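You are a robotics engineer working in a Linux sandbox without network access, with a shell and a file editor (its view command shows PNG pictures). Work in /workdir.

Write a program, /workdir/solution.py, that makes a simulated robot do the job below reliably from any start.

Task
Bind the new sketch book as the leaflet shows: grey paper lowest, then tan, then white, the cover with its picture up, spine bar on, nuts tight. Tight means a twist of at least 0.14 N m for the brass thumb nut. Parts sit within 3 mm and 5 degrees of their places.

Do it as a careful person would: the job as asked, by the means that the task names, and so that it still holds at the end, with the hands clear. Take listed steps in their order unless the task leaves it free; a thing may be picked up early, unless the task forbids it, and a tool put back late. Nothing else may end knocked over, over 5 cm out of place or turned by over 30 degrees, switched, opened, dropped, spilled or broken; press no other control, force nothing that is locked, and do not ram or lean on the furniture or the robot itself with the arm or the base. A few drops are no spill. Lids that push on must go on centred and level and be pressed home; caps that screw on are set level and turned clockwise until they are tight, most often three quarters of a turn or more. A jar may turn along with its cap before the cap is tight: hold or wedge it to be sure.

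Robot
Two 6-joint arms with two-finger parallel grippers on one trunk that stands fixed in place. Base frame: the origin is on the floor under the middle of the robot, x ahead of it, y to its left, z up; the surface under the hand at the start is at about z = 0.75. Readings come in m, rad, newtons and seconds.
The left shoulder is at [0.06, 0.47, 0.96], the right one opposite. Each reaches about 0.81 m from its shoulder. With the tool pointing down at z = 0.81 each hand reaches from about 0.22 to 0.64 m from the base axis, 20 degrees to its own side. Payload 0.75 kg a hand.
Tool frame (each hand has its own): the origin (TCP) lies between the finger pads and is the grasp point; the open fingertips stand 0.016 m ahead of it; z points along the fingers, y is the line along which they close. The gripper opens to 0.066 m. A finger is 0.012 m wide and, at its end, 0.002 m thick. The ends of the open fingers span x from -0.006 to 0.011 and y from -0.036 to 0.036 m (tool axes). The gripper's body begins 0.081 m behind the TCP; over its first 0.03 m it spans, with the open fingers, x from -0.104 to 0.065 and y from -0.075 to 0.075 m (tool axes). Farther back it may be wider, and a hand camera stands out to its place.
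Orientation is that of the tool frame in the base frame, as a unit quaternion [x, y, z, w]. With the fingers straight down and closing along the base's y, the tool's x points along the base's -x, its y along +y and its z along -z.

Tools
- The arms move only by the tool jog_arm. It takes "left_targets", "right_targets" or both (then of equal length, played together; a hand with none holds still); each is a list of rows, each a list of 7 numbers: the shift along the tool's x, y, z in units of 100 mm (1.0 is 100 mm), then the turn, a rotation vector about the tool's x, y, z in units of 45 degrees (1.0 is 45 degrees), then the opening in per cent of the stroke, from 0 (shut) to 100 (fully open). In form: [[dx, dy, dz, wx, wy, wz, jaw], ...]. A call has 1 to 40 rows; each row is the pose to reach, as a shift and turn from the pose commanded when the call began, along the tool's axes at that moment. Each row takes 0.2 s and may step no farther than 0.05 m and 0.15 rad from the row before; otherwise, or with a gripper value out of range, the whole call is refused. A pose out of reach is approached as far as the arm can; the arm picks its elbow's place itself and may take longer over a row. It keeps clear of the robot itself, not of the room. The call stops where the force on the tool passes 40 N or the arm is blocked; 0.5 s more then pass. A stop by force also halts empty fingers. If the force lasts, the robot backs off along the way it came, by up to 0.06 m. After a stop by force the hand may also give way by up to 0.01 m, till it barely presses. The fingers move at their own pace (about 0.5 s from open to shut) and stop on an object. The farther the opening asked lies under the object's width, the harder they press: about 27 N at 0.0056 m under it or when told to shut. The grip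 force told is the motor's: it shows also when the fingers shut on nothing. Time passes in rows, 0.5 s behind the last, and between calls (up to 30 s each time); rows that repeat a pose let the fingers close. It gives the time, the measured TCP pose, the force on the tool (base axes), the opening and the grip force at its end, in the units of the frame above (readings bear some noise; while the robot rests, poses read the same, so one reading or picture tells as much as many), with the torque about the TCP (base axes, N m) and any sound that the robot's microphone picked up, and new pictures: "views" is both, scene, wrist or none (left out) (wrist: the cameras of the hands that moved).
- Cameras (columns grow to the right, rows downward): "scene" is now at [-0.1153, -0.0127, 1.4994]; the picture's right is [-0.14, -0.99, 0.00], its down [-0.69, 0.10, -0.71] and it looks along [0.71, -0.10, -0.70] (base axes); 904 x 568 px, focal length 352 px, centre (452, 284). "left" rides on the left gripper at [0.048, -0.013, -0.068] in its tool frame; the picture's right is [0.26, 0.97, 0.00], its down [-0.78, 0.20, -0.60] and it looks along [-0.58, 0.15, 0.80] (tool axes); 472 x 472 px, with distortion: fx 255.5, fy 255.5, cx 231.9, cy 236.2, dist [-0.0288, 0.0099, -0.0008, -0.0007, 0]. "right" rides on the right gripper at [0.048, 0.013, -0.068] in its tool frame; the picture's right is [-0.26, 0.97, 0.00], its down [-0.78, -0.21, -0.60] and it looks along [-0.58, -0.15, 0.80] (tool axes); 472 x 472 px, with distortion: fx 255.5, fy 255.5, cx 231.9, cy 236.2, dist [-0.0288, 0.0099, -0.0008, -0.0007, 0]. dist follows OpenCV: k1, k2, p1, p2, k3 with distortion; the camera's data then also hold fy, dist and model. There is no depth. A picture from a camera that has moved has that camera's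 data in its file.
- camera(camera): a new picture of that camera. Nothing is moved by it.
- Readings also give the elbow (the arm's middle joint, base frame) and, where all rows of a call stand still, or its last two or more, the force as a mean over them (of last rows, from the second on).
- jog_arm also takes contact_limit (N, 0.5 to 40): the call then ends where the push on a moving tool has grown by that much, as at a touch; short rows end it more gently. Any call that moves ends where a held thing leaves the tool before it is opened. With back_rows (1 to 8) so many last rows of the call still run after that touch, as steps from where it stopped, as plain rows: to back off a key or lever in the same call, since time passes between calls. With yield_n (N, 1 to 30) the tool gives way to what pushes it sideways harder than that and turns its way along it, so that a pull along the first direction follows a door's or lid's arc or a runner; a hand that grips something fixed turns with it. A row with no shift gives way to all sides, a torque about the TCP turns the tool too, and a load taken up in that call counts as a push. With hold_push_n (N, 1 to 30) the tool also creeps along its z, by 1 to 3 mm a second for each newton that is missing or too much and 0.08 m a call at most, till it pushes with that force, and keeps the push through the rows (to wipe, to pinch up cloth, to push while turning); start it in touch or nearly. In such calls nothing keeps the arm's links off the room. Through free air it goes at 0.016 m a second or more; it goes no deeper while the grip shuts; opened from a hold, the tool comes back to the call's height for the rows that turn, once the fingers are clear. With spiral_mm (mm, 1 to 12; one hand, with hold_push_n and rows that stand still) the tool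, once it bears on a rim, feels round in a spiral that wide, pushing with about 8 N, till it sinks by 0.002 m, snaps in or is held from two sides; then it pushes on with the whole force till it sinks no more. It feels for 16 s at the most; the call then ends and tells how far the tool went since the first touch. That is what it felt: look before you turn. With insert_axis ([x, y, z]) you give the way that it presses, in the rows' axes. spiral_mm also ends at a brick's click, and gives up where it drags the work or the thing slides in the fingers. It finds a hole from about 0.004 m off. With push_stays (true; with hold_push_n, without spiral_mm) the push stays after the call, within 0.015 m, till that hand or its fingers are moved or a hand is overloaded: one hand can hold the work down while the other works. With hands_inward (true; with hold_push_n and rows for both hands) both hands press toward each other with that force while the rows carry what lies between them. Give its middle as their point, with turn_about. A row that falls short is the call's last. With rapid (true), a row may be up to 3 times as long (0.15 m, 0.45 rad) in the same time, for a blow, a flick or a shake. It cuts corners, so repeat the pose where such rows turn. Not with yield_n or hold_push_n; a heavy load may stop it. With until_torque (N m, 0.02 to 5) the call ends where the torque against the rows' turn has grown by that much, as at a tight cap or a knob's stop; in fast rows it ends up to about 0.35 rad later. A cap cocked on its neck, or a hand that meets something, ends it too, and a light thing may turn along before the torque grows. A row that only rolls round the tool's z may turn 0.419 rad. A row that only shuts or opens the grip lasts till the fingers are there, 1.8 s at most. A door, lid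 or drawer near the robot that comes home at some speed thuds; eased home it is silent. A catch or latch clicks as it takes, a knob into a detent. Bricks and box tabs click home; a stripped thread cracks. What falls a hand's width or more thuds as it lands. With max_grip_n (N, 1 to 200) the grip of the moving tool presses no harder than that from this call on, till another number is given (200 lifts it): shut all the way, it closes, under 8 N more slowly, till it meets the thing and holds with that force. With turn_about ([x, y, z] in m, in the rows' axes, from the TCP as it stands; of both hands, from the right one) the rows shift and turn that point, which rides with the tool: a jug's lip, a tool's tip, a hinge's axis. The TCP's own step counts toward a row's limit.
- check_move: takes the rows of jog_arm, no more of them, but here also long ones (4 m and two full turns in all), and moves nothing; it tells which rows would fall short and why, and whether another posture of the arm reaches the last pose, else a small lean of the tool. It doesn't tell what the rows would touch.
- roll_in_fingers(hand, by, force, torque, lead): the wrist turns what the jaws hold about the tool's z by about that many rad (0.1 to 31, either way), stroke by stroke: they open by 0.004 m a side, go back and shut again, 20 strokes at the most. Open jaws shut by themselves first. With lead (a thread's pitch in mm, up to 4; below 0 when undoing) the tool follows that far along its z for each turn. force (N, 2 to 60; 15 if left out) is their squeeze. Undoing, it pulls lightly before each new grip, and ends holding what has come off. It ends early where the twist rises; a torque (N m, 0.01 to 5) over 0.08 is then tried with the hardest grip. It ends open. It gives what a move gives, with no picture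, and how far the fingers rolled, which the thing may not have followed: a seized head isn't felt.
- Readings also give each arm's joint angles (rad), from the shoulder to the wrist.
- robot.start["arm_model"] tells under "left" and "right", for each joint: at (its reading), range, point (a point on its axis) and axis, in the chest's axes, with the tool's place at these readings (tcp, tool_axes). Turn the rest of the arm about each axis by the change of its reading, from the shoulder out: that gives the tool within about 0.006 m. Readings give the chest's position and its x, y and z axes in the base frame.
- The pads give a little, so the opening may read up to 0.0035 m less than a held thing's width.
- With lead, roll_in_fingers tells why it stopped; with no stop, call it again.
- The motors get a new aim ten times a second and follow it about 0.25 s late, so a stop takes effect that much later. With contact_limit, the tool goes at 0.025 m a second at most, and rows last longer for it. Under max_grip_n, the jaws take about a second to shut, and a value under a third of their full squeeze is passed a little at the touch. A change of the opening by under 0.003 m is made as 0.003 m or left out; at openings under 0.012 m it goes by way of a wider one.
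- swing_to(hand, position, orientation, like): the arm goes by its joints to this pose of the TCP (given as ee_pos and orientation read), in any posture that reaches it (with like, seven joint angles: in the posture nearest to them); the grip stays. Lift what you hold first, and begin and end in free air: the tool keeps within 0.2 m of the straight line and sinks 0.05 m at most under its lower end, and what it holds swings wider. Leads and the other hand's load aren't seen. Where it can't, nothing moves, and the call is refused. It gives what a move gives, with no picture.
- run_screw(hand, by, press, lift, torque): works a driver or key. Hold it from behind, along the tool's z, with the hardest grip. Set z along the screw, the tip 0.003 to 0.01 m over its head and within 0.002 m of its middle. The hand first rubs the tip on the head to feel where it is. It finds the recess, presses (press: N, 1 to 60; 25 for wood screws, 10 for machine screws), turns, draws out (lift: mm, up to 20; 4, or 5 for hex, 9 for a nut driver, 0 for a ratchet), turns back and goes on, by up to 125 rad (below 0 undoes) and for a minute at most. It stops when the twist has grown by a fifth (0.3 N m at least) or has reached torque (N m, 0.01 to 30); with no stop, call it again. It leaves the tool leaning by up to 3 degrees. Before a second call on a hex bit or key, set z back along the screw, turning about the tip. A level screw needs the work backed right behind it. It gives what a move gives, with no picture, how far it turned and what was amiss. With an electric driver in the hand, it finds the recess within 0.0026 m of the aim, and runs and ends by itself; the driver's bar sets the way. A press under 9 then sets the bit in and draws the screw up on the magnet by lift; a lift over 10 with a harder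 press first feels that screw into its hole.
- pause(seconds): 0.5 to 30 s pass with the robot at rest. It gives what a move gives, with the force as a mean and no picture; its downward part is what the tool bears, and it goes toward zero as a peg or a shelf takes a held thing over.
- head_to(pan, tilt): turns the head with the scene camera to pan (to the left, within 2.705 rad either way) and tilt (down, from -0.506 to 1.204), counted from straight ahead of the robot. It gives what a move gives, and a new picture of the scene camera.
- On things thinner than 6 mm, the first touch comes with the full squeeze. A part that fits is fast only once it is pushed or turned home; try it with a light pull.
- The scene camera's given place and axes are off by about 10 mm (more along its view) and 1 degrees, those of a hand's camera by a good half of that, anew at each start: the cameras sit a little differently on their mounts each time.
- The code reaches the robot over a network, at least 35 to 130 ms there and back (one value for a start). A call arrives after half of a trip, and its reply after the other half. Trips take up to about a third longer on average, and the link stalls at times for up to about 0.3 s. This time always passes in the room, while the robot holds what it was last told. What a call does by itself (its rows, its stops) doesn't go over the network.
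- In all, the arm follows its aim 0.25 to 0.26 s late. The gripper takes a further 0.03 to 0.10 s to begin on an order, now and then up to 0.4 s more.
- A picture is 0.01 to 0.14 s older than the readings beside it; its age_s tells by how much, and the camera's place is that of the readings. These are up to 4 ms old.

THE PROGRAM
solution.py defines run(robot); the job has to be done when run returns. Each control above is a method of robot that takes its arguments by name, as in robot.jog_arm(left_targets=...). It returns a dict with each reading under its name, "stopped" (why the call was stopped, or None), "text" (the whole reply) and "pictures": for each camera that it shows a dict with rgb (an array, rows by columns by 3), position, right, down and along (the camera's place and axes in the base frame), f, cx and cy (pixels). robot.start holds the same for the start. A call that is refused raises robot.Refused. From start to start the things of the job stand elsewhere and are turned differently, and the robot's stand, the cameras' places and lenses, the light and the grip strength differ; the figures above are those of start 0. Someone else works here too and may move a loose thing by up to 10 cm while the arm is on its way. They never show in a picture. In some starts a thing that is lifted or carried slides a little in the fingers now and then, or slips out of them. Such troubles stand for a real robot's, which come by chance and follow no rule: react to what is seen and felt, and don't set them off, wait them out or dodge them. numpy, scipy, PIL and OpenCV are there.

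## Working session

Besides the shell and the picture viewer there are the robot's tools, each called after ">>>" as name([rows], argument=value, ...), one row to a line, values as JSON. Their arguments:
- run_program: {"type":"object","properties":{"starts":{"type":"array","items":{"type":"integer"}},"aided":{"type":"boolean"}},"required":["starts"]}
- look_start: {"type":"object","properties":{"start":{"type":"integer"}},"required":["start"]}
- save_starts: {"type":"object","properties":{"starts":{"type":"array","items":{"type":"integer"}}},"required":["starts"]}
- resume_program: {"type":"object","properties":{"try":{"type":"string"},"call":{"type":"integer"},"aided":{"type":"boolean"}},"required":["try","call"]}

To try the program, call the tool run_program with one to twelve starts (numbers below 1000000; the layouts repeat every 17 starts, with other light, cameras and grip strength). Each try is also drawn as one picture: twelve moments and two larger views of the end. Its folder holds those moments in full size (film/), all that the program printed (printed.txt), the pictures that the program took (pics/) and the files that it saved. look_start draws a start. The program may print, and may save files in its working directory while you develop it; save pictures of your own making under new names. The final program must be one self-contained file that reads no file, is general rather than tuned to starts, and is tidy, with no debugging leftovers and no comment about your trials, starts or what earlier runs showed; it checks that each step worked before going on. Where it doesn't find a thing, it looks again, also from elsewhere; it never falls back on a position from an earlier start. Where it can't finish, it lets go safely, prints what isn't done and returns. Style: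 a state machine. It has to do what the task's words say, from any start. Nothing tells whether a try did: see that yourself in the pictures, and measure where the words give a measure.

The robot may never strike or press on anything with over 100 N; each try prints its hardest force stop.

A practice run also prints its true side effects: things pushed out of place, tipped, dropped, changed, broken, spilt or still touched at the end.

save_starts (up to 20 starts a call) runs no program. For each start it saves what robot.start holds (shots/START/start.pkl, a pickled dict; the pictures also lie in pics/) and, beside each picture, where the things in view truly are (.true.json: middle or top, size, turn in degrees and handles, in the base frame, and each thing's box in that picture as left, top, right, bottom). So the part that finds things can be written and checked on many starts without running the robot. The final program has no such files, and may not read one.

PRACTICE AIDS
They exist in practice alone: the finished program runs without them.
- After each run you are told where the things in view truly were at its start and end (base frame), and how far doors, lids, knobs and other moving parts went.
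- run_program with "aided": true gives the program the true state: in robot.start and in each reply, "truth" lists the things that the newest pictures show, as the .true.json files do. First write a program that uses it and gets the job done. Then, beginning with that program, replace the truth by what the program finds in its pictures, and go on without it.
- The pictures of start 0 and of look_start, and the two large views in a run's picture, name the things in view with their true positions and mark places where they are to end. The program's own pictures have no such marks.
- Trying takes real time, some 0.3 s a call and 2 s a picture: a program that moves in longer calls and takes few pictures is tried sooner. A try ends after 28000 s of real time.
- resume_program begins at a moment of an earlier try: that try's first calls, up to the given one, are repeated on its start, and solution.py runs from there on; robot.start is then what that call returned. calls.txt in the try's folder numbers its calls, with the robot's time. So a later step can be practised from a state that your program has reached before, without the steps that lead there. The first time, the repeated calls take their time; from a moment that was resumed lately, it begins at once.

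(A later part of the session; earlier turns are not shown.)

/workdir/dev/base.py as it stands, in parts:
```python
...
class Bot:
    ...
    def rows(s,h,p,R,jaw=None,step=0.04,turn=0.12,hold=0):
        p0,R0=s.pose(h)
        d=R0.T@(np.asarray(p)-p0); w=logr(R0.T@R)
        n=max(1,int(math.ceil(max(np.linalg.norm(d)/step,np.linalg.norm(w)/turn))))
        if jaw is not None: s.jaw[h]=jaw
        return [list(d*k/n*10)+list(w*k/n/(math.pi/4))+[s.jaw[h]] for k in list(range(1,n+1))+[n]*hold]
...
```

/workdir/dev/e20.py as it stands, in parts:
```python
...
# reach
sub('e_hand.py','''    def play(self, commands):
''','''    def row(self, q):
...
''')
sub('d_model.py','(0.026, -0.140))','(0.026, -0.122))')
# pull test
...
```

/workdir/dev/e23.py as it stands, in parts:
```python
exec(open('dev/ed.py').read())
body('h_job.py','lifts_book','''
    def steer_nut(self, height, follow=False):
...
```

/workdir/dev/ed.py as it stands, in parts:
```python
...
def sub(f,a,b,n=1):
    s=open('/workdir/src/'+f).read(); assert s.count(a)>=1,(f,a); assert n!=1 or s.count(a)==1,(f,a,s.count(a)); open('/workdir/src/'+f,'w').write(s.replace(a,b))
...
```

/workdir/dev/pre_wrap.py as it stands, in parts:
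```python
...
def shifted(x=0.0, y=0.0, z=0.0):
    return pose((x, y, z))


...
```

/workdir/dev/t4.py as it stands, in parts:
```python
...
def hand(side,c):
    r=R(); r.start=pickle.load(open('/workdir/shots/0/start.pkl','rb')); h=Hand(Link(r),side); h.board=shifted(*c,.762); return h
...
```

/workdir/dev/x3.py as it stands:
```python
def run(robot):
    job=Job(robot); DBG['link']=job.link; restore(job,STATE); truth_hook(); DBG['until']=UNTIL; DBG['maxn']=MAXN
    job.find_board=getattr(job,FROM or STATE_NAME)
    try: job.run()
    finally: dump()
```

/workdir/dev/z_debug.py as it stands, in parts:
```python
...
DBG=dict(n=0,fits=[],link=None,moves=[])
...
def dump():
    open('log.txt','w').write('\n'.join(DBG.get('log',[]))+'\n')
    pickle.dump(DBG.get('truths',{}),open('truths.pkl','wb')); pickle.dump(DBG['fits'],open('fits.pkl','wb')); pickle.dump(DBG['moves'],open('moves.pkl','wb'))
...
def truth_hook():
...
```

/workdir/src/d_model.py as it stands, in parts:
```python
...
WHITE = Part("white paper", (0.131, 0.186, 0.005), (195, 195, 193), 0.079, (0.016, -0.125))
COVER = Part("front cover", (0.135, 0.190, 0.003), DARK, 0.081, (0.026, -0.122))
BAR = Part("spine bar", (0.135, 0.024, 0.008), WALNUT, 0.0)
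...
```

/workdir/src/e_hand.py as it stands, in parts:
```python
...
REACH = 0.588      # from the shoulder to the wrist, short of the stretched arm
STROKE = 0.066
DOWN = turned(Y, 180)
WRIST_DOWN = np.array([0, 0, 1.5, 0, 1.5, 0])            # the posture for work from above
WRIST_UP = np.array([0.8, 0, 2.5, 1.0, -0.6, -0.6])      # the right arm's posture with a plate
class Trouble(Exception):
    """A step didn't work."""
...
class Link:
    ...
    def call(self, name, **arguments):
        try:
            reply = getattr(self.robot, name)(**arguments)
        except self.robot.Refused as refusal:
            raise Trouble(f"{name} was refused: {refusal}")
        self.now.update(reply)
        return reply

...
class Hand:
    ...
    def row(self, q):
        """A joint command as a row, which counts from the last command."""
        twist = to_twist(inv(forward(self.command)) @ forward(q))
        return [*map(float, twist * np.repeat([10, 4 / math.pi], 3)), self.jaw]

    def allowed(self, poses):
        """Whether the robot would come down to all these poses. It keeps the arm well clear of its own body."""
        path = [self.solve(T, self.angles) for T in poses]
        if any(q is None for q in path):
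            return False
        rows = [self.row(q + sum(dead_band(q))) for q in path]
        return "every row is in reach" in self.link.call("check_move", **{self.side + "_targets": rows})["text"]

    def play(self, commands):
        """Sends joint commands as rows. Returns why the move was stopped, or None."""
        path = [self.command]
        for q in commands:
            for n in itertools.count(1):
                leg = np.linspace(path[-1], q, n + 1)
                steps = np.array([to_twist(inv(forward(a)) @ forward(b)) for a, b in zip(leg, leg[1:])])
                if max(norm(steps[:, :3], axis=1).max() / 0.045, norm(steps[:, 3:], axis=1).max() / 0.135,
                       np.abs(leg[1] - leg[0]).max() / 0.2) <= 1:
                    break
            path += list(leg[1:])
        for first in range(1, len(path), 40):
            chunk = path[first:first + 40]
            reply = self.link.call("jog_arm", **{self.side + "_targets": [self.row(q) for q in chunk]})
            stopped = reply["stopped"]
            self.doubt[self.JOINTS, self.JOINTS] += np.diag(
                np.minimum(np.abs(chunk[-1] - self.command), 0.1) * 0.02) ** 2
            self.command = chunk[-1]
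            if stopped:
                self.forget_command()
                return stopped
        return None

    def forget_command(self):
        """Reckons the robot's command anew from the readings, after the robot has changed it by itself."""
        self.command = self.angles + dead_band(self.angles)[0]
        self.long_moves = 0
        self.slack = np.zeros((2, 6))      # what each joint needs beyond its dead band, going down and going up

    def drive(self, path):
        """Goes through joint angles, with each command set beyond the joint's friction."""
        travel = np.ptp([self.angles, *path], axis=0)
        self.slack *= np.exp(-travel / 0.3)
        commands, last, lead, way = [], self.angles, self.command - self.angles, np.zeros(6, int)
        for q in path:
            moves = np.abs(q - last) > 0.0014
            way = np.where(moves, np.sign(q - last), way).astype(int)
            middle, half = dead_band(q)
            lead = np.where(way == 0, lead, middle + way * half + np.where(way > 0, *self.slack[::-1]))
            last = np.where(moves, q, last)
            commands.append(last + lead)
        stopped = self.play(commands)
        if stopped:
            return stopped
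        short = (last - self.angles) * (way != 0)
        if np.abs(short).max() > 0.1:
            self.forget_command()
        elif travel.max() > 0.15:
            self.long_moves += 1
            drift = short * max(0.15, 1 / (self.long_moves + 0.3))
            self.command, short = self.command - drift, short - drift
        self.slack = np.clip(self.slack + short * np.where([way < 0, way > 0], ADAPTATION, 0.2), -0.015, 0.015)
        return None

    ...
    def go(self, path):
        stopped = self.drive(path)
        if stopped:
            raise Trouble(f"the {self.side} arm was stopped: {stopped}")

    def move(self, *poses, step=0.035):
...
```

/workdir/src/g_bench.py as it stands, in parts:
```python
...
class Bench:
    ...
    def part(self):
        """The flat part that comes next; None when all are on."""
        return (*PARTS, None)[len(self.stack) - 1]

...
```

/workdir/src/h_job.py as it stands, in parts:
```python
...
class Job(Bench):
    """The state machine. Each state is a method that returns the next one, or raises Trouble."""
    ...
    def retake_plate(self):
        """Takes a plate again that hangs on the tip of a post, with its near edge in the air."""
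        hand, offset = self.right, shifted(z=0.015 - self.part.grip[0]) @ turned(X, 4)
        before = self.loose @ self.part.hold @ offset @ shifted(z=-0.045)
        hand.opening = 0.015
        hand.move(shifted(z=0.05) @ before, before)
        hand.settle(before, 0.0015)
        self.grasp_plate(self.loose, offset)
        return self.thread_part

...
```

```bash
cd /workdir && cat dev/z_debug.py dev/mk.sh dev/res.sh dev/sum.sh dev/x2.py; ls runs | tail -40; grep -h "SHORT" -A2 runs/066_*/log.txt runs/064_*/log.txt | cut -c1-420 | head -30
```

```text
import pickle,time,os
np.set_printoptions(precision=4,suppress=True,linewidth=170)
def tw(T):
    t=to_twist(T); return '[%s | %s]'%(' '.join('%.1f'%x for x in t[:3]*1000),' '.join('%.1f'%x for x in t[3:]/DEG))
DBG=dict(n=0,fits=[],link=None,moves=[])
_view=Link.view
def view_(self,camera):
    v=_view(self,camera); DBG['n']+=1; v.n=DBG['n']; v.cam=camera; DBG['link']=self
    pickle.dump(dict(rgb=v.rgb,focal=v.focal,centre=v.centre,dist=v.dist,pose=v.pose),open('v%03d.pkl'%v.n,'wb')); return v
Link.view=view_
_call=Link.call
def call_(self,name,**kw):
    DBG['calls']=DBG.get('calls',0)+1
    r=_call(self,name,**kw)
    if r.get('stopped'): say('   STOPPED',name,r['stopped'])
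    if name=='jog_arm' and 'out of reach' in r['text']: say('   SHORT',[l[:170] for l in r['text'].split('\n') if 'out of reach' in l])
    if 'sound' in r['text'] or 'heard' in r['text']: say('   SOUND',[l for l in r['text'].split('\n') if 'sound' in l or 'heard' in l])
    return r
Link.call=call_
_locate=locate
def plain(s): return (s.corners,) if isinstance(s,Finger) else (s.place,s.size,s.colour,s.round,s.holes)
def locate(view,model,others,guess,sigma,*a,**k):
    fit=_locate(view,model,others,guess,sigma,*a,**k)
    n=getattr(view,'n',0)
    if not hasattr(view,'saved'):
        view.saved=True; pickle.dump(dict(rgb=view.rgb,focal=view.focal,centre=view.centre,dist=view.dist,pose=view.pose),open('v%03d.pkl'%n,'wb'))
    DBG['fits'].append(dict(n=n,model=[plain(s) for s in model],others=[plain(s) for s in others],guess=guess,sigma=sigma,pose=view.pose,place=fit.place.copy(),share=fit.share,mask=np.packbits(view.mask),a=a,k=k))
    if True: (print if DBG.get('verbose',False) else DBG.setdefault('log',[]).append)('    fit %d v%d %s %d solids share %.2f n %d cost %.1f moved %s'%(len(DBG['fits'])-1,n,getattr(view,'cam','')[:1],len(model),fit.share,fit.count,fit.cost,tw(inv(guess)@fit.place)))
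    return fit
_play=Hand.play
def play_(self,commands):
    q0,c0=self.angles,self.command.copy(); r=_play(self,commands)
    DBG['moves'].append(dict(side=self.side,q0=q0,c0=c0,q=self.angles,c=self.command.copy(),n=len(commands),t=self.link.now['time_s'],w=self.width)); return r
Hand.play=play_
def dump():
    open('log.txt','w').write('\n'.join(DBG.get('log',[]))+'\n')
    pickle.dump(DBG.get('truths',{}),open('truths.pkl','wb')); pickle.dump(DBG['fits'],open('fits.pkl','wb')); pickle.dump(DBG['moves'],open('moves.pkl','wb'))
def say(*a): DBG.setdefault('log',[]).append(' '.join(map(str,('[%d %.0fs]'%(DBG.get('calls',0),DBG['link'].now['time_s'] if DBG['link'] else 0),*a))))
def debug_stop(state):
    DBG['nstates']=DBG.get('nstates',0)+1
    if state.__name__ in DBG.get('until',()) or DBG['nstates']>=DBG.get('maxn',9999):
        save_state(state.__self__,state.__name__); return True
def report(self,what):
    h,n=self.left,self.link.now
    say('  ',what,'tip',((inv(self.on_post(self.post,0))@h.tool@shifted(z=0.016))[:3,3]*1000).round(1),'lean %.1f'%lean(h.tool@DOWN),'j6 %.2f'%h.angles[5],'w %.1f'%(h.width*1000),n['left_finger_force'],'F',n['left_wrist_force'],'Tz %.2f'%np.dot(n['left_torque'],-h.tool[:3,2]))
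def state_of(job):
    return dict(book=job.book,rack=job.rack,stack=[plain(p) for p in job.stack],held=job.held,hands={h.side:{k:v for k,v in h.__dict__.items() if k!='link'} for h in(job.left,job.right)},extra={k:v for k,v in job.__dict__.items() if k not in('link','left','right','book','rack','stack','held') and not callable(v)})
def restore(job,s):
    job.book,job.rack,job.held=s['book'],s['rack'],s['held']; job.stack=[Solid(*t) for t in s['stack']]
    job.__dict__.update(s['extra'])
    for h in(job.left,job.right): h.__dict__.update(s['hands'][h.side])
def save_state(job,name):
    pickle.dump((state_of(job),name),open('state%03d.pkl'%DBG.get('calls',0),'wb'))
def truth_hook():
    call=Link.call
    def c2(self,name,**kw):
        r=call(self,name,**kw)
        if name=='camera' and r.get('truth') and DBG.get('truth',True):
            DBG.setdefault('truths',{})[DBG['n']+1]=r['truth']
            say('     truth',' '.join('%s%s y%s t%s'%(x['name'][:4],x['centre'],x['yaw'],x['tilt']) for x in r['truth'] if x['name'][:4] in DBG.get('show',('bras','back','spin'))))
        return r
    Link.call=c2
#!/bin/bash
cd /workdir; cat src/[a-y]_*.py "$@" > solution.py; python dev/lint.py; python -c "exec(open('solution.py').read())"
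#!/bin/bash
# res.sh RUN CALL [FROM] [UNTIL] [MAXN]
cd /workdir; python dev/embed.py $1 $2; echo "FROM='$3'; UNTIL='$4'.split(','); MAXN=${5:-999}" >> dev/st.py; dev/mk.sh dev/z_debug.py dev/st.py dev/x3.py
#!/bin/bash
for d in /workdir/runs/$1*; do echo "#### $d"; grep "==\|TROUBLE\|STOPPED\|SOUND\|twists\|spots\|rest \|not placed" $d/log.txt | sed 's/np.float64//g; s/stopped in row//' | awk '/== turn_nut/{n++; next} /== (carry|bring|release|thread|check_part|take_plate|recover|survey|study_rack|find_board)/{next} {if(n){printf "turn x%d | ",n;n=0}; printf "%s | ", substr($0,1,130)} END{print ""}' | sed 's/ [0-9]*s\] */] /g; s/== //g'; done
def run(robot):
    job=Job(robot); DBG['link']=job.link; truth_hook()
    try: job.run()
    finally: dump()
058_start89
058_start90
058_start91
058_start92
059_start82
059_start83
059_start84
059_start85
059_start87
060_start84
061_start84
062_start84
063_start87
064_start100
064_start101
064_start102
064_start103
064_start104
064_start93
064_start94
064_start95
064_start96
064_start97
064_start98
064_start99
065_start103
066_start105
066_start106
066_start107
066_start108
066_start109
066_start110
066_start111
066_start112
066_start113
066_start114
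066_start115
066_start116
067_start114
reg
[66 82s]    SHORT ["right hand out of reach, approached as far as the arm can: row 11 (row 11: the arm would meet the robot's body; short by 0.004 m and 0.0 rad)"]
[67 83s]    SHORT ["right hand out of reach, approached as far as the arm can: row 1 (row 1: the arm would meet the robot's body; short by 0.004 m and 0.0 rad)"]
[70 85s]    SHORT ["right hand out of reach, approached as far as the arm can: row 2 (row 2: the arm would meet the robot's body; short by 0.004 m and 0.0 rad)"]
[72 87s]    SHORT ["right hand out of reach, approached as far as the arm can: row 1 (row 1: the arm would meet the robot's body; short by 0.021 m and 0.017 rad)"]
[74 90s] width 0.0 16.2 [-8.1 9.7 -20.4 | 0.1 -0.4 -0.5]
[74 90s] TROUBLE the grey paper isn't between the fingers
--
[86 104s]    SHORT ["right hand out of reach, approached as far as the arm can: row 1 (row 1: the arm would meet the robot's body; short by 0.019 m and 0.0 rad)"]
[86 104s] == take_up
[86 104s] == check_part
--
[166 224s]    SHORT ["left hand out of reach, approached as far as the arm can: row 9 (row 9: the arm would meet the robot's body; short by 0.01 m and 0.0 rad)"]
    fit 198 v58 l 11 solids share 0.79 n 84 cost 1.3 moved [0.2 0.6 -0.6 | 0.4 0.0 -0.1]
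    fit 199 v58 l 2 solids share 0.79 n 154 cost 0.0 moved [-0.0 0.4 0.1 | -0.0 0.0 -0.0]
```

```bash
cd /workdir && grep -H "SHORT" runs/0[4-6]*/log.txt | cut -c1-330 | sed 's/out of reach, approached as far as the arm can//' | head -40; grep -n "" runs/066_start*/calls.txt | grep -i "reach" | head -5
```

```text
runs/066_start113/log.txt:[66 82s]    SHORT ["right hand : row 11 (row 11: the arm would meet the robot's body; short by 0.004 m and 0.0 rad)"]
runs/066_start113/log.txt:[67 83s]    SHORT ["right hand : row 1 (row 1: the arm would meet the robot's body; short by 0.004 m and 0.0 rad)"]
runs/066_start113/log.txt:[70 85s]    SHORT ["right hand : row 2 (row 2: the arm would meet the robot's body; short by 0.004 m and 0.0 rad)"]
runs/066_start113/log.txt:[72 87s]    SHORT ["right hand : row 1 (row 1: the arm would meet the robot's body; short by 0.021 m and 0.017 rad)"]
runs/066_start113/log.txt:[86 104s]    SHORT ["right hand : row 1 (row 1: the arm would meet the robot's body; short by 0.019 m and 0.0 rad)"]
runs/066_start116/log.txt:[166 224s]    SHORT ["left hand : row 9 (row 9: the arm would meet the robot's body; short by 0.01 m and 0.0 rad)"]
```

```bash
cd /workdir && grep -v "^    fit" runs/066_start116/log.txt | grep -B8 -A10 "SHORT" | cut -c1-220; echo ------; grep -v "^    fit" runs/066_start113/log.txt | sed -n '/== release_plate/,/== take_plate/p' | head -60 | cut -c1-200; sed -n 160,170p runs/066_start116/calls.txt | cut -c1-200
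```

```text
[152 193s] == check_part
[154 197s] posts [-0.4 -3.1 0.0 | 0.0 0.0 0.4] 0.91
[154 197s] seated [0.7 0.1 0.9 | -0.4 -0.1 0.1] 0.92
[154 197s] == find_nuts
[156 201s] spots [[-0.185, 0.249, -0.005], [0.102, 0.103, 0.007], [0.158, 0.248, 0.007]]
[156 201s] == study_nut
[163 216s] rest {0: np.float64(0.51), 40: np.float64(0.47), 85: np.float64(0.67), 180: np.float64(0.13)} [-185.7  249.1   -1.8] [-0.98  0.16  0.09] tri [-185.1  248.9   -1.8]
[163 216s] == take_nut
[166 224s]    SHORT ["left hand out of reach, approached as far as the arm can: row 9 (row 9: the arm would meet the robot's body; short by 0.01 m and 0.0 rad)"]
[167 224s] nut [-0.0 0.4 0.1 | 0.0 -0.0 0.0] 0.79 True
[169 226s] nut [0.6 0.1 -0.0 | 0.0 -0.0 -0.0] 0.6 True
[173 230s] width 0.0189
[174 230s]    not placed
[174 230s] nut [0.1 -0.4 0.7 | 0.0 -0.0 0.0] 0.67 True
[174 230s] in hand [-0.0 0.4 1.3 | -0.3 0.1 -0.1] [ 1.4 -0.4 12. ] pitch 34
[174 230s] == right_nut
[180 243s] set down [-90.9 240.0 8.0 | -17.1 4.5 151.5] lean 12.950362374873121
[182 246s] == study_nut
[190 260s] rest {0: np.float64(0.86), 40: np.float64(0.72), 85: np.float64(0.52), 180: np.float64(0.3)} [-88.5 238.4   6. ] [ 0. -0.  1.] tri [-88.6 238.3   8.6]
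------
[61 72s] == release_plate
[64 79s] == check_part
[65 79s] posts [-0.7 0.2 0.0 | 0.0 0.0 -0.1] 0.78
[65 79s] seated [-0.4 -0.3 10.2 | 0.2 8.4 -1.1] 0.99
[65 79s] colour [149. 153. 147.] [np.float64(0.16), np.float64(1.07)]
[65 79s] == retake_plate
[66 82s]    SHORT ["right hand out of reach, approached as far as the arm can: row 11 (row 11: the arm would meet the robot's body; short by 0.004 m and 0.0 rad)"]
[67 83s]    SHORT ["right hand out of reach, approached as far as the arm can: row 1 (row 1: the arm would meet the robot's body; short by 0.004 m and 0.0 rad)"]
[70 85s]    SHORT ["right hand out of reach, approached as far as the arm can: row 2 (row 2: the arm would meet the robot's body; short by 0.004 m and 0.0 rad)"]
[72 87s]    SHORT ["right hand out of reach, approached as far as the arm can: row 1 (row 1: the arm would meet the robot's body; short by 0.021 m and 0.017 rad)"]
[74 90s] width 0.0 16.2 [-8.1 9.7 -20.4 | 0.1 -0.4 -0.5]
[74 90s] TROUBLE the grey paper isn't between the fingers
[74 90s] == recover
[76 93s] == take_up
[76 93s] == check_part
[77 93s] posts [-0.4 -0.4 0.0 | 0.0 0.0 -0.1] 0.81
[77 93s] seated [-1.0 -0.2 2.8 | 0.0 2.0 -1.1] 0.86
[77 93s] colour [160. 166. 160.] [np.float64(0.22), np.float64(1.15)]
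[77 93s] == wipe_plate
[84 102s] TROUBLE the grey paper had to be wiped into its place
[84 102s] == recover
[86 104s]    SHORT ["right hand out of reach, approached as far as the arm can: row 1 (row 1: the arm would meet the robot's body; short by 0.019 m and 0.0 rad)"]
[86 104s] == take_up
[86 104s] == check_part
[89 107s] posts [0.9 -1.5 0.0 | 0.0 0.0 0.1] 0.81
[89 107s] seated [0.0 -1.2 0.5 | 0.0 0.0 -0.1] 0.98
[89 107s] colour [156. 163. 161.] [np.float64(0.2), np.float64(1.14)]
[89 107s] == take_plate
[124 141s] == release_plate
[127 147s] == check_part
[129 148s] posts [0.4 -0.7 0.0 | 0.0 0.0 0.2] 0.81
[129 148s] seated [-0.9 -0.5 0.4 | 0.1 -0.0 -1.4] 0.98
[129 148s] colour [211. 182. 124.] [np.float64(0.33), np.float64(0.74)]
[129 148s] == take_plate
[160 176s] == release_plate
[163 183s] == check_part
[164 183s] posts [0.1 -0.1 0.0 | 0.0 0.0 0.2] 0.82
[164 183s] seated [-0.9 -0.1 0.7 | 0.1 0.2 -1.1] 0.99
[164 183s] colour [246. 253. 244.] [np.float64(0.25), np.float64(1.04)]
[164 183s] == take_plate
[194 212s] == release_plate
[197 219s] == check_part
[198 219s] posts [0.1 0.0 0.0 | -0.0 0.0 0.4] 0.48
[198 219s] seated [0.3 -1.3 11.0 | 0.5 9.3 2.0] 0.86
[198 219s] colour [53. 54. 56.] [np.float64(0.12), np.float64(1.28)]
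[198 219s] == retake_plate
[207 230s] width 0.0 18.5 [-5.7 -3.4 2.9 | 0.3 -0.4 -0.1]
[207 230s] TROUBLE the front cover isn't between the fingers
[207 230s] == recover
[209 233s] == take_up
[209 233s] == check_part
[210 233s] posts [0.1 0.0 0.0 | -0.0 0.0 0.4] 0.14
[210 233s] seated [1.9 -1.3 18.5 | 6.1 -0.2 1.1] 0.91
[210 233s] colour [64. 67. 68.] [np.float64(0.28), np.float64(1.08)]
[210 233s] == wipe_plate
[213 238s]    not placed
[219 244s] TROUBLE the front cover had to be wiped into its place
[219 244s] == recover
[221 247s] == take_up
[221 247s] == check_part
160 209.6 s jog_arm
161 214.1 s jog_arm
162 215.5 s jog_arm
163 215.6 s camera
164 219.1 s jog_arm
165 222.1 s jog_arm
166 224.5 s jog_arm
167 224.5 s camera
168 226.1 s jog_arm
169 226.2 s camera
170 227.3 s jog_arm
```

```bash
cd /workdir && cat > /tmp/ed1.py <<'EOF'
exec(open('dev/ed.py').read())
sub('d_model.py',"(0.026, -0.122)","(0.036, -0.126)")
sub('e_hand.py','''        for first in range(1, len(path), 40):
            chunk = path[first:first + 40]
            reply = self.link.call("jog_arm", **{self.side + "_targets": [self.row(q) for q in chunk]})
            stopped = reply["stopped"]
''','''        amiss = None
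        for first in range(1, len(path), 40):
            chunk = path[first:first + 40]
            reply = self.link.call("jog_arm", **{self.side + "_targets": [self.row(q) for q in chunk]})
''')
sub('e_hand.py','''            if stopped:
                self.forget_command()
                return stopped
        return None
''','''            if reply["stopped"] or FELL_SHORT in reply["text"]:
                self.forget_command()
                amiss = reply["stopped"] or FELL_SHORT
            if reply["stopped"]:
                break
        return amiss
''')
sub('e_hand.py','"""Sends joint commands as rows. Returns why the move was stopped, or None."""','"""Sends joint commands as rows. Returns why the move was stopped or fell short, or None."""')
sub('e_hand.py','''        stopped = self.play(commands)
        if stopped:
            return stopped
''','''        amiss = self.play(commands)
        if amiss:
            return amiss
''')
sub('e_hand.py','''        stopped = self.drive(path)
        if stopped:
            raise Trouble(f"the {self.side} arm was stopped: {stopped}")
''','''        amiss = self.drive(path)
        if amiss not in (None, FELL_SHORT):
            raise Trouble(f"the {self.side} arm was stopped: {amiss}")
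''')
sub('e_hand.py','''STROKE = 0.066
''','''STROKE = 0.066
FELL_SHORT = "out of reach"      # in the robot's reply
''')
sub('h_job.py','''        before = self.loose @ self.part.hold @ offset @ shifted(z=-0.045)
        hand.opening = 0.015
''','''        grasp = self.loose @ self.part.hold @ offset
        before = grasp @ shifted(z=-0.045)
        if not hand.allowed([shifted(z=0.05) @ before, before, grasp]):
            return self.wipe_plate
        hand.opening = 0.015
''')
EOF
python /tmp/ed1.py; cat dev/ed.py; cat dev/x3.py; cat dev/x13.py; grep -v "^    fit" runs/066_start114/log.txt | grep -A60 "== retake" | cut -c1-170 | head -90
```

```text
import re
def sub(f,a,b,n=1):
    s=open('/workdir/src/'+f).read(); assert s.count(a)>=1,(f,a); assert n!=1 or s.count(a)==1,(f,a,s.count(a)); open('/workdir/src/'+f,'w').write(s.replace(a,b))
def body(f,name,new,indent='    '):
    s=open('/workdir/src/'+f).read()
    m=re.search(r'^%sdef %s\(.*?(?=\n\n%s(def |@|# ----)|\n\n\n|\Z)'%(indent,name,indent),s,re.S|re.M); assert m,name
    open('/workdir/src/'+f,'w').write(s[:m.start()]+new.strip('\n')+('\n' if m.end()==len(s) else '')+s[m.end():])
def run(robot):
    job=Job(robot); DBG['link']=job.link; restore(job,STATE); truth_hook(); DBG['until']=UNTIL; DBG['maxn']=MAXN
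    job.find_board=getattr(job,FROM or STATE_NAME)
    try: job.run()
    finally: dump()
def run(robot):
    job=Job(robot); DBG['link']=job.link; restore(job,STATE)
    hand=job.right; self=job
    def tell(what):
        r=job.link.call('camera',camera='left'); job.link.view('left') if False else None
        t=[x for x in r['truth'] if x['name'][:4]=='fron']
        print(what,'tool',(hand.tool[:3,3]*1000).round(1),'w %.1f'%(hand.width*1000),[(x['centre'],x['yaw'],x['tilt']) for x in t],job.link.now['right_wrist_force'])
    tell('start')
    over = (hand.tool @ shifted(z=0.016))[:2, 3] + np.array(COVER.size[:2]) / 2
    hand.grip(np.clip(2 * (hand.tool[2, 3] - self.stack_z - 0.5 * over[0]), 0.018, STROKE), rows=4)
    tell('open')
    T=hand.tool
    for k in range(1,8):
        hand.move(shifted(y=(-over[1] - 0.025)*k/7)@T,step=0.008); tell('out %d'%k)
    dump()
```

```bash
cd /workdir && grep -v "^    fit" runs/066_start114/log.txt | grep -A70 -m4 "== release_plate" | grep -v colour | tail -75 | cut -c1-170 | head -60; cat > dev/x14.py <<'EOF'
def run(robot):
    job=Job(robot); DBG['link']=job.link; truth_hook(); DBG['until']=('find_bar',)
    try: job.run()
    finally: dump()
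EOF
dev/mk.sh dev/z_debug.py dev/x14.py
```

```text
[96 123s] posts [-0.6 0.5 0.0 | 0.0 -0.0 -0.1] 0.9
[96 123s] seated [-0.5 0.1 0.4 | 0.1 0.1 -0.6] 1.0
[96 123s] == take_plate
[99 127s] in rack [-0.6 -2.2 0.2 | -0.3 0.4 -0.3] 0.92
[101 130s] width 0.0019 32.7 [0.0 0.9 -0.0 | 0.1 0.2 -0.0]
[102 132s] == lift_plate
[103 134s] == carry_plate
[104 138s] == bring_plate
[105 138s] book [-0.7 0.4 0.0 | 0.0 -0.0 -0.2] 0.87
[106 138s] in hand [2.4 0.9 -6.4 | -1.3 -0.3 -0.1] 0.69 [ -43.6 -123.2    6.2]
[107 142s] == thread_part
[108 142s] tilt -10 0
[109 142s] holes [[-0.1, -35.7, 24.7], [-0.1, -35.4, 24.0], [-0.1, -35.2, 23.3]] aim 5.0 aside [0. 0. 0.] [-2.3, -4.8, 4.3]
[111 143s] holes [[1.6, -1.1, 3.2], [1.6, -1.3, 3.4], [1.6, -1.6, 3.6]] aim 4.0 aside [0. 0. 0.] [-2.7, -6.3, 4.3]
[113 144s] holes [[0.9, 0.4, 3.9], [0.9, 0.4, 3.9], [0.9, 0.3, 4.0]] aim 3.0 aside [0. 0. 0.] [-2.8, -6.2, 3.3]
[115 146s] holes [[-0.0, 0.2, -0.1], [-0.0, 0.3, -0.2], [-0.0, 0.3, -0.3]] aim -1.0 aside [0. 0. 0.] [-1.2, -3.7, 2.6]
[117 147s] holes [[0.5, 0.3, -3.9], [0.5, 0.2, -4.0], [0.5, 0.2, -4.2]] aim -5.1 aside [0. 0. 0.] [-3.7, -7.7, 4.8]
[119 148s] holes [[0.2, -0.1, -8.6], [0.2, -0.1, -8.8], [0.2, -0.2, -8.9]] aim -8.0 aside [0. 0. 0.] [-2.3, -7.8, 3.8]
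[119 148s] == release_plate
[122 155s] == check_part
[123 155s] posts [-0.7 0.4 0.0 | 0.0 -0.0 -0.2] 0.16
[123 155s] seated [0.6 -1.9 18.3 | 6.1 0.0 1.9] 0.92
[123 155s] == wipe_plate
[126 159s]    not placed
[131 165s] TROUBLE the front cover had to be wiped into its place
[131 165s] == recover
[131 165s] == take_up
[131 165s] == check_part
[134 169s] posts [-0.7 0.4 0.0 | 0.0 -0.0 -0.2] 0.11
[134 169s] seated [0.5 -3.1 18.1 | 6.0 0.0 1.2] 0.92
[134 169s] == wipe_plate
[137 174s]    not placed
[143 180s] TROUBLE the front cover had to be wiped into its place
[143 180s] == recover
[143 180s] == take_up
[143 180s] == check_part
[146 184s] posts [-0.7 0.4 0.0 | 0.0 -0.0 -0.2] 0.2
[146 184s] seated [0.6 3.2 -2.3 | -2.3 0.4 0.0] 0.46
[149 187s] posts [-0.7 0.4 0.0 | 0.0 -0.0 -0.2] 0.39
[149 187s] seated [-0.8 -0.0 0.9 | 0.1 0.2 0.5] 0.51
[152 190s] posts [-0.7 0.4 0.0 | 0.0 -0.0 -0.2] 0.11
[152 190s] seated [-1.4 -0.4 5.6 | 0.6 0.2 0.6] 0.4
[152 190s] TROUBLE the front cover doesn't lie in its place
[152 190s] == recover
[152 190s] == take_up
[152 190s] == check_part
[154 192s] posts [-0.7 0.4 0.0 | 0.0 -0.0 -0.2] 0.18
[154 192s] seated [0.4 3.2 -2.8 | -2.4 0.2 -0.0] 0.48
[157 195s] posts [-0.6 0.7 0.0 | 0.0 -0.0 -0.1] 0.44
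[157 195s] seated [0.4 2.5 -8.4 | -3.2 -0.0 0.3] 0.78
[161 199s] posts [-0.6 0.7 0.0 | 0.0 -0.0 -0.1] 0.14
[161 199s] seated [0.1 2.3 -3.6 | -3.0 0.5 0.0] 0.5
[161 199s] TROUBLE the front cover doesn't lie in its place
[161 199s] == recover
[161 199s] == take_up
[161 199s] == check_part
[163 200s] posts [-0.6 0.7 0.0 | 0.0 -0.0 -0.1] 0.17
[163 200s] seated [0.3 2.9 -2.6 | -2.4 0.2 -0.1] 0.47
[166 203s] posts [-0.6 0.9 0.0 | 0.0 -0.0 -0.1] 0.46
[166 203s] seated [0.3 2.5 -7.8 | -3.1 0.0 0.1] 0.77
```

>>> run_program(starts=[105,106,107,108,109,110,111,112,113,114,115,116])

```text
start 105: the program ran to its end; ended at 164 s after 127 calls; force stops 0; side effects: none; picture: runs/068_start105/film.png
truly, at the start (base frame, m): back cover with posts middle [0.475, 0.055, 0.804], turned -90.0 degrees; grey paper block middle [0.465, -0.195, 0.86], turned 164.0 degrees; tan paper block middle [0.465, -0.285, 0.86], turned 144.0 degrees; white paper block middle [0.465, -0.15, 0.86], turned 151.0 degrees; front cover with daisies middle [0.465, -0.238, 0.863], turned 90.0 degrees; spine bar middle [0.465, 0.23, 0.776], turned -90.0 degrees; brass thumb nut middle [0.35, 0.334, 0.769], turned -21.0 degrees; brass thumb nut middle [0.342, 0.218, 0.769], turned -161.0 degrees; brass thumb nut middle [0.311, 0.311, 0.769], turned -99.0 degrees; daisy card set middle [0.59, -0.657, 0.759], turned -93.0 degrees; red paint tin middle [0.69, -0.657, 0.76], turned -87.0 degrees; binding drawing board middle [0.565, 0.02, 0.773], turned -90.0 degrees; leaflet middle [0.722, 0.02, 0.895], turned -90.0 degrees
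truly, at the end (base frame, m): back cover with posts middle [0.475, 0.056, 0.804], turned -90.0 degrees; grey paper block middle [0.474, 0.057, 0.792], turned -90.0 degrees; tan paper block middle [0.473, 0.058, 0.797], turned -91.0 degrees; white paper block middle [0.473, 0.057, 0.802], turned -90.0 degrees; front cover with daisies middle [0.474, 0.055, 0.806], turned -90.0 degrees; spine bar middle [0.465, 0.23, 0.776], turned -90.0 degrees; brass thumb nut middle [0.35, 0.334, 0.769], turned -21.0 degrees; brass thumb nut middle [0.342, 0.218, 0.769], turned -161.0 degrees; brass thumb nut middle [0.311, 0.311, 0.769], turned -99.0 degrees; binding drawing board middle [0.565, 0.02, 0.773], turned -90.0 degrees; leaflet middle [0.722, 0.02, 0.895], turned -90.0 degrees

start 106: the program ran to its end; ended at 176 s after 146 calls; force stops 0; side effects: none; picture: runs/068_start106/film.png
truly, at the start (base frame, m): back cover with posts middle [0.475, 0.005, 0.804], turned -90.0 degrees; grey paper block middle [0.465, -0.245, 0.86], turned -122.0 degrees; tan paper block middle [0.465, -0.335, 0.86], turned -113.0 degrees; white paper block middle [0.465, -0.2, 0.86], turned -116.0 degrees; front cover with daisies middle [0.465, -0.288, 0.863], turned 90.0 degrees; spine bar middle [0.465, 0.18, 0.776], turned -90.0 degrees; brass thumb nut middle [0.296, 0.127, 0.759], turned -132.0 degrees; brass thumb nut middle [0.552, 0.381, 0.756], turned -78.0 degrees; brass thumb nut middle [0.459, 0.352, 0.756], turned 2.0 degrees; binding drawing board middle [0.565, -0.03, 0.773], turned -90.0 degrees; leaflet middle [0.722, -0.03, 0.895], turned -90.0 degrees
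truly, at the end (base frame, m): back cover with posts middle [0.475, 0.006, 0.804], turned -90.0 degrees; grey paper block middle [0.475, 0.008, 0.792], turned -90.0 degrees; tan paper block middle [0.474, 0.009, 0.797], turned -91.0 degrees; white paper block middle [0.473, 0.009, 0.802], turned -91.0 degrees; front cover with daisies middle [0.474, 0.006, 0.806], turned -90.0 degrees; spine bar middle [0.466, 0.181, 0.776], turned -90.0 degrees; brass thumb nut middle [0.296, 0.127, 0.759], turned -132.0 degrees; brass thumb nut middle [0.552, 0.381, 0.756], turned -78.0 degrees; brass thumb nut middle [0.459, 0.352, 0.756], turned 2.0 degrees; binding drawing board middle [0.566, -0.029, 0.773], turned -90.0 degrees; leaflet middle [0.722, -0.029, 0.895], turned -90.0 degrees

start 107: the program ran to its end; ended at 160 s after 122 calls; force stops 0; side effects: none; picture: runs/068_start107/film.png
truly, at the start (base frame, m): back cover with posts middle [0.475, 0.055, 0.804], turned -90.0 degrees; grey paper block middle [0.465, -0.195, 0.86], turned 166.0 degrees; tan paper block middle [0.465, -0.285, 0.86], turned 138.0 degrees; white paper block middle [0.465, -0.15, 0.86], turned 147.0 degrees; front cover with daisies middle [0.465, -0.238, 0.863], turned 90.0 degrees; spine bar middle [0.465, 0.23, 0.776], turned -90.0 degrees; brass thumb nut middle [0.463, 0.436, 0.756], turned -9.0 degrees; brass thumb nut middle [0.321, 0.406, 0.756], turned -98.0 degrees; brass thumb nut middle [0.635, 0.312, 0.769], turned 170.0 degrees; binding drawing board middle [0.565, 0.02, 0.773], turned -90.0 degrees; leaflet middle [0.722, 0.02, 0.895], turned -90.0 degrees
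truly, at the end (base frame, m): back cover with posts middle [0.474, 0.055, 0.804], turned -90.0 degrees; grey paper block middle [0.473, 0.057, 0.792], turned -91.0 degrees; tan paper block middle [0.474, 0.057, 0.797], turned -91.0 degrees; white paper block middle [0.473, 0.057, 0.802], turned -91.0 degrees; front cover with daisies middle [0.474, 0.055, 0.806], turned -90.0 degrees; spine bar middle [0.465, 0.23, 0.776], turned -90.0 degrees; brass thumb nut middle [0.463, 0.436, 0.756], turned -9.0 degrees; brass thumb nut middle [0.321, 0.406, 0.756], turned -98.0 degrees; brass thumb nut middle [0.635, 0.312, 0.769], turned 170.0 degrees; binding drawing board middle [0.565, 0.02, 0.773], turned -90.0 degrees; leaflet middle [0.722, 0.02, 0.895], turned -90.0 degrees

start 108: the program ran to its end; ended at 179 s after 130 calls; force stops 0; side effects: none; picture: runs/068_start108/film.png
truly, at the start (base frame, m): back cover with posts middle [0.425, -0.095, 0.804], turned -90.0 degrees; grey paper block middle [0.415, -0.345, 0.86], turned 167.0 degrees; tan paper block middle [0.415, -0.435, 0.86], turned 143.0 degrees; white paper block middle [0.415, -0.3, 0.86], turned 152.0 degrees; front cover with daisies middle [0.415, -0.388, 0.863], turned 90.0 degrees; spine bar middle [0.415, 0.08, 0.776], turned -90.0 degrees; brass thumb nut middle [0.299, 0.025, 0.769], turned -146.0 degrees; brass thumb nut middle [0.373, 0.123, 0.769], turned 121.0 degrees; brass thumb nut middle [0.422, 0.293, 0.756], turned 125.0 degrees; binding drawing board middle [0.515, -0.13, 0.773], turned -90.0 degrees; leaflet middle [0.672, -0.13, 0.895], turned -90.0 degrees
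truly, at the end (base frame, m): back cover with posts middle [0.425, -0.095, 0.804], turned -90.0 degrees; grey paper block middle [0.424, -0.093, 0.792], turned -90.0 degrees; tan paper block middle [0.424, -0.092, 0.797], turned -91.0 degrees; white paper block middle [0.423, -0.092, 0.802], turned -91.0 degrees; front cover with daisies middle [0.424, -0.095, 0.806], turned -90.0 degrees; spine bar middle [0.415, 0.08, 0.776], turned -90.0 degrees; brass thumb nut middle [0.299, 0.025, 0.769], turned -146.0 degrees; brass thumb nut middle [0.373, 0.123, 0.769], turned 121.0 degrees; brass thumb nut middle [0.422, 0.293, 0.756], turned 125.0 degrees; binding drawing board middle [0.515, -0.13, 0.773], turned -90.0 degrees; leaflet middle [0.672, -0.13, 0.895], turned -90.0 degrees

start 109: the program ran to its end; ended at 169 s after 126 calls; force stops 0; side effects: none; picture: runs/068_start109/film.png
truly, at the start (base frame, m): back cover with posts middle [0.475, 0.055, 0.804], turned -90.0 degrees; grey paper block middle [0.465, -0.195, 0.86], turned 164.0 degrees; tan paper block middle [0.465, -0.285, 0.86], turned 144.0 degrees; white paper block middle [0.465, -0.15, 0.86], turned 151.0 degrees; front cover with daisies middle [0.465, -0.238, 0.863], turned 90.0 degrees; spine bar middle [0.465, 0.23, 0.776], turned -90.0 degrees; brass thumb nut middle [0.334, 0.353, 0.769], turned -82.0 degrees; brass thumb nut middle [0.355, 0.175, 0.769], turned -92.0 degrees; brass thumb nut middle [0.34, 0.287, 0.769], turned 83.0 degrees; binding drawing board middle [0.565, 0.02, 0.773], turned -90.0 degrees; leaflet middle [0.722, 0.02, 0.895], turned -90.0 degrees
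truly, at the end (base frame, m): back cover with posts middle [0.475, 0.056, 0.804], turned -90.0 degrees; grey paper block middle [0.474, 0.057, 0.792], turned -90.0 degrees; tan paper block middle [0.474, 0.058, 0.797], turned -91.0 degrees; white paper block middle [0.473, 0.058, 0.802], turned -91.0 degrees; front cover with daisies middle [0.474, 0.055, 0.806], turned -90.0 degrees; spine bar middle [0.465, 0.23, 0.776], turned -90.0 degrees; brass thumb nut middle [0.334, 0.353, 0.769], turned -82.0 degrees; brass thumb nut middle [0.355, 0.175, 0.769], turned -92.0 degrees; brass thumb nut middle [0.34, 0.287, 0.769], turned 83.0 degrees; binding drawing board middle [0.565, 0.02, 0.773], turned -90.0 degrees; leaflet middle [0.722, 0.02, 0.895], turned -90.0 degrees

start 110: the program ran to its end; ended at 176 s after 132 calls; force stops 0; side effects: none; picture: runs/068_start110/film.png
truly, at the start (base frame, m): back cover with posts middle [0.475, 0.005, 0.804], turned -90.0 degrees; grey paper block middle [0.465, -0.245, 0.86], turned 162.0 degrees; tan paper block middle [0.465, -0.335, 0.86], turned 140.0 degrees; white paper block middle [0.465, -0.2, 0.86], turned 148.0 degrees; front cover with daisies middle [0.465, -0.288, 0.863], turned 90.0 degrees; spine bar middle [0.465, 0.18, 0.776], turned -90.0 degrees; brass thumb nut middle [0.416, 0.314, 0.769], turned 146.0 degrees; brass thumb nut middle [0.334, 0.082, 0.769], turned 30.0 degrees; brass thumb nut middle [0.581, 0.276, 0.769], turned 149.0 degrees; binding drawing board middle [0.565, -0.03, 0.773], turned -90.0 degrees; leaflet middle [0.722, -0.03, 0.895], turned -90.0 degrees
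truly, at the end (base frame, m): back cover with posts middle [0.474, 0.006, 0.804], turned -90.0 degrees; grey paper block middle [0.474, 0.007, 0.792], turned -90.0 degrees; tan paper block middle [0.476, 0.008, 0.797], turned -89.0 degrees; white paper block middle [0.473, 0.007, 0.802], turned -90.0 degrees; front cover with daisies middle [0.474, 0.005, 0.806], turned -90.0 degrees; spine bar middle [0.465, 0.18, 0.776], turned -90.0 degrees; brass thumb nut middle [0.416, 0.314, 0.769], turned 146.0 degrees; brass thumb nut middle [0.334, 0.082, 0.769], turned 30.0 degrees; brass thumb nut middle [0.581, 0.276, 0.769], turned 149.0 degrees; binding drawing board middle [0.565, -0.03, 0.773], turned -90.0 degrees; leaflet middle [0.722, -0.03, 0.895], turned -90.0 degrees
wipe_plate: the grey paper had to be wiped into its place

start 111: the program ran to its end; ended at 182 s after 148 calls; force stops 0; side effects: none; picture: runs/068_start111/film.png
truly, at the start (base frame, m): back cover with posts middle [0.425, -0.045, 0.804], turned -90.0 degrees; grey paper block middle [0.415, -0.295, 0.86], turned 163.0 degrees; tan paper block middle [0.415, -0.385, 0.86], turned 139.0 degrees; white paper block middle [0.415, -0.25, 0.86], turned 147.0 degrees; front cover with daisies middle [0.415, -0.338, 0.863], turned 90.0 degrees; spine bar middle [0.415, 0.13, 0.776], turned -90.0 degrees; brass thumb nut middle [0.519, 0.258, 0.769], turned 148.0 degrees; brass thumb nut middle [0.529, 0.031, 0.769], turned -48.0 degrees; brass thumb nut middle [0.335, 0.058, 0.769], turned 4.0 degrees; binding drawing board middle [0.515, -0.08, 0.773], turned -90.0 degrees; leaflet middle [0.672, -0.08, 0.895], turned -90.0 degrees
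truly, at the end (base frame, m): back cover with posts middle [0.425, -0.045, 0.804], turned -90.0 degrees; grey paper block middle [0.424, -0.043, 0.792], turned -90.0 degrees; tan paper block middle [0.426, -0.043, 0.797], turned -89.0 degrees; white paper block middle [0.424, -0.044, 0.802], turned -90.0 degrees; front cover with daisies middle [0.424, -0.046, 0.806], turned -90.0 degrees; spine bar middle [0.415, 0.13, 0.776], turned -90.0 degrees; brass thumb nut middle [0.519, 0.258, 0.769], turned 148.0 degrees; brass thumb nut middle [0.529, 0.031, 0.769], turned -48.0 degrees; brass thumb nut middle [0.335, 0.058, 0.769], turned 4.0 degrees; binding drawing board middle [0.515, -0.08, 0.773], turned -90.0 degrees; leaflet middle [0.672, -0.08, 0.895], turned -90.0 degrees
wipe_plate: the grey paper had to be wiped into its place

start 112: the program ran to its end; ended at 166 s after 138 calls; force stops 0; side effects: none; picture: runs/068_start112/film.png
truly, at the start (base frame, m): back cover with posts middle [0.425, 0.005, 0.804], turned -90.0 degrees; grey paper block middle [0.415, -0.245, 0.86], turned 161.0 degrees; tan paper block middle [0.415, -0.335, 0.86], turned 138.0 degrees; white paper block middle [0.415, -0.2, 0.86], turned 146.0 degrees; front cover with daisies middle [0.415, -0.288, 0.863], turned 90.0 degrees; spine bar middle [0.415, 0.18, 0.776], turned -90.0 degrees; brass thumb nut middle [0.331, 0.315, 0.769], turned -77.0 degrees; brass thumb nut middle [0.49, 0.364, 0.756], turned -13.0 degrees; brass thumb nut middle [0.557, 0.277, 0.769], turned 32.0 degrees; binding drawing board middle [0.515, -0.03, 0.773], turned -90.0 degrees; leaflet middle [0.672, -0.03, 0.895], turned -90.0 degrees
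truly, at the end (base frame, m): back cover with posts middle [0.424, 0.005, 0.804], turned -90.0 degrees; grey paper block middle [0.424, 0.007, 0.792], turned -90.0 degrees; tan paper block middle [0.427, 0.007, 0.797], turned -89.0 degrees; white paper block middle [0.422, 0.007, 0.802], turned -91.0 degrees; front cover with daisies middle [0.424, 0.004, 0.806], turned -90.0 degrees; spine bar middle [0.415, 0.18, 0.776], turned -90.0 degrees; brass thumb nut middle [0.331, 0.315, 0.769], turned -77.0 degrees; brass thumb nut middle [0.49, 0.364, 0.756], turned -13.0 degrees; brass thumb nut middle [0.557, 0.277, 0.769], turned 32.0 degrees; binding drawing board middle [0.515, -0.03, 0.773], turned -90.0 degrees; leaflet middle [0.672, -0.03, 0.895], turned -90.0 degrees

start 113: the program ran to its end; ended at 192 s after 163 calls; force stops 0; side effects: none; picture: runs/068_start113/film.png
truly, at the start (base frame, m): back cover with posts middle [0.425, 0.055, 0.804], turned -90.0 degrees; grey paper block middle [0.415, -0.195, 0.86], turned 159.0 degrees; tan paper block middle [0.415, -0.285, 0.86], turned 137.0 degrees; white paper block middle [0.415, -0.15, 0.86], turned 145.0 degrees; front cover with daisies middle [0.415, -0.238, 0.863], turned 90.0 degrees; spine bar middle [0.415, 0.23, 0.776], turned -90.0 degrees; brass thumb nut middle [0.353, 0.359, 0.769], turned 59.0 degrees; brass thumb nut middle [0.497, 0.192, 0.769], turned -27.0 degrees; brass thumb nut middle [0.456, 0.358, 0.769], turned -6.0 degrees; binding drawing board middle [0.515, 0.02, 0.773], turned -90.0 degrees; leaflet middle [0.672, 0.02, 0.895], turned -90.0 degrees
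truly, at the end (base frame, m): back cover with posts middle [0.424, 0.056, 0.804], turned -90.0 degrees; grey paper block middle [0.423, 0.057, 0.792], turned -90.0 degrees; tan paper block middle [0.425, 0.057, 0.797], turned -90.0 degrees; white paper block middle [0.423, 0.057, 0.802], turned -90.0 degrees; front cover with daisies middle [0.424, 0.055, 0.806], turned -90.0 degrees; spine bar middle [0.415, 0.23, 0.776], turned -90.0 degrees; brass thumb nut middle [0.353, 0.359, 0.769], turned 59.0 degrees; brass thumb nut middle [0.497, 0.192, 0.769], turned -27.0 degrees; brass thumb nut middle [0.456, 0.358, 0.769], turned -6.0 degrees; binding drawing board middle [0.515, 0.02, 0.773], turned -90.0 degrees; leaflet middle [0.672, 0.02, 0.895], turned -90.0 degrees
find_board: the board with the jig isn't found
wipe_plate: the grey paper had to be wiped into its place

start 114: the program ran to its end; ended at 160 s after 130 calls; force stops 0; side effects: none; picture: runs/068_start114/film.png
truly, at the start (base frame, m): back cover with posts middle [0.475, 0.055, 0.804], turned -90.0 degrees; grey paper block middle [0.465, -0.195, 0.86], turned 162.0 degrees; tan paper block middle [0.465, -0.285, 0.86], turned 140.0 degrees; white paper block middle [0.465, -0.15, 0.86], turned 148.0 degrees; front cover with daisies middle [0.465, -0.238, 0.863], turned 90.0 degrees; spine bar middle [0.465, 0.23, 0.776], turned -90.0 degrees; brass thumb nut middle [0.528, 0.352, 0.769], turned -152.0 degrees; brass thumb nut middle [0.308, 0.177, 0.769], turned -160.0 degrees; brass thumb nut middle [0.512, 0.278, 0.769], turned 89.0 degrees; daisy card set middle [0.59, -0.657, 0.759], turned -93.0 degrees; binding drawing board middle [0.565, 0.02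, 0.773], turned -90.0 degrees
truly, at the end (base frame, m): back cover with posts middle [0.475, 0.056, 0.804], turned -90.0 degrees; grey paper block middle [0.474, 0.057, 0.792], turned -90.0 degrees; tan paper block middle [0.475, 0.058, 0.797], turned -90.0 degrees; white paper block middle [0.474, 0.057, 0.802], turned -90.0 degrees; front cover with daisies middle [0.474, 0.055, 0.806], turned -90.0 degrees; spine bar middle [0.465, 0.23, 0.776], turned -90.0 degrees; brass thumb nut middle [0.528, 0.352, 0.769], turned -152.0 degrees; brass thumb nut middle [0.308, 0.177, 0.769], turned -160.0 degrees; brass thumb nut middle [0.512, 0.278, 0.769], turned 89.0 degrees; binding drawing board middle [0.565, 0.02, 0.773], turned -90.0 degrees; leaflet middle [0.722, 0.02, 0.895], turned -90.0 degrees

start 115: the program ran to its end; ended at 160 s after 129 calls; force stops 0; side effects: none; picture: runs/068_start115/film.png
truly, at the start (base frame, m): back cover with posts middle [0.475, 0.055, 0.804], turned -90.0 degrees; grey paper block middle [0.465, -0.195, 0.86], turned 163.0 degrees; tan paper block middle [0.465, -0.285, 0.86], turned 138.0 degrees; white paper block middle [0.465, -0.15, 0.86], turned 146.0 degrees; front cover with daisies middle [0.465, -0.238, 0.863], turned 90.0 degrees; spine bar middle [0.465, 0.23, 0.776], turned -90.0 degrees; brass thumb nut middle [0.496, 0.275, 0.769], turned 105.0 degrees; brass thumb nut middle [0.591, 0.108, 0.769], turned -78.0 degrees; brass thumb nut middle [0.555, 0.19, 0.769], turned 120.0 degrees; binding drawing board middle [0.565, 0.02, 0.773], turned -90.0 degrees; leaflet middle [0.722, 0.02, 0.895], turned -90.0 degrees
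truly, at the end (base frame, m): back cover with posts middle [0.474, 0.056, 0.804], turned -90.0 degrees; grey paper block middle [0.474, 0.057, 0.792], turned -90.0 degrees; tan paper block middle [0.475, 0.057, 0.797], turned -90.0 degrees; white paper block middle [0.472, 0.058, 0.802], turned -91.0 degrees; front cover with daisies middle [0.474, 0.055, 0.806], turned -90.0 degrees; spine bar middle [0.465, 0.23, 0.776], turned -90.0 degrees; brass thumb nut middle [0.496, 0.275, 0.769], turned 105.0 degrees; brass thumb nut middle [0.591, 0.108, 0.769], turned -78.0 degrees; brass thumb nut middle [0.555, 0.19, 0.769], turned 120.0 degrees; binding drawing board middle [0.565, 0.02, 0.773], turned -90.0 degrees; leaflet middle [0.722, 0.02, 0.895], turned -90.0 degrees

start 116: the program ran to its end; ended at 173 s after 136 calls; force stops 0; side effects: none; picture: runs/068_start116/film.png
truly, at the start (base frame, m): back cover with posts middle [0.475, 0.055, 0.804], turned -90.0 degrees; grey paper block middle [0.465, -0.195, 0.86], turned 163.0 degrees; tan paper block middle [0.465, -0.285, 0.86], turned 136.0 degrees; white paper block middle [0.465, -0.15, 0.86], turned 146.0 degrees; front cover with daisies middle [0.465, -0.238, 0.863], turned 90.0 degrees; spine bar middle [0.465, 0.23, 0.776], turned -90.0 degrees; brass thumb nut middle [0.291, 0.304, 0.76], turned 79.0 degrees; brass thumb nut middle [0.576, 0.158, 0.769], turned 20.0 degrees; brass thumb nut middle [0.632, 0.303, 0.769], turned -171.0 degrees; binding drawing board middle [0.565, 0.02, 0.773], turned -90.0 degrees; leaflet middle [0.722, 0.02, 0.895], turned -90.0 degrees
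truly, at the end (base frame, m): back cover with posts middle [0.475, 0.055, 0.804], turned -90.0 degrees; grey paper block middle [0.474, 0.057, 0.792], turned -90.0 degrees; tan paper block middle [0.477, 0.057, 0.797], turned -89.0 degrees; white paper block middle [0.473, 0.057, 0.802], turned -91.0 degrees; front cover with daisies middle [0.474, 0.055, 0.806], turned -90.0 degrees; spine bar middle [0.465, 0.23, 0.776], turned -90.0 degrees; brass thumb nut middle [0.291, 0.304, 0.76], turned 79.0 degrees; brass thumb nut middle [0.576, 0.158, 0.769], turned 20.0 degrees; brass thumb nut middle [0.632, 0.303, 0.769], turned -171.0 degrees; binding drawing board middle [0.565, 0.02, 0.773], turned -90.0 degrees; leaflet middle [0.722, 0.02, 0.895], turned -90.0 degrees
wipe_plate: the grey paper had to be wiped into its place
```

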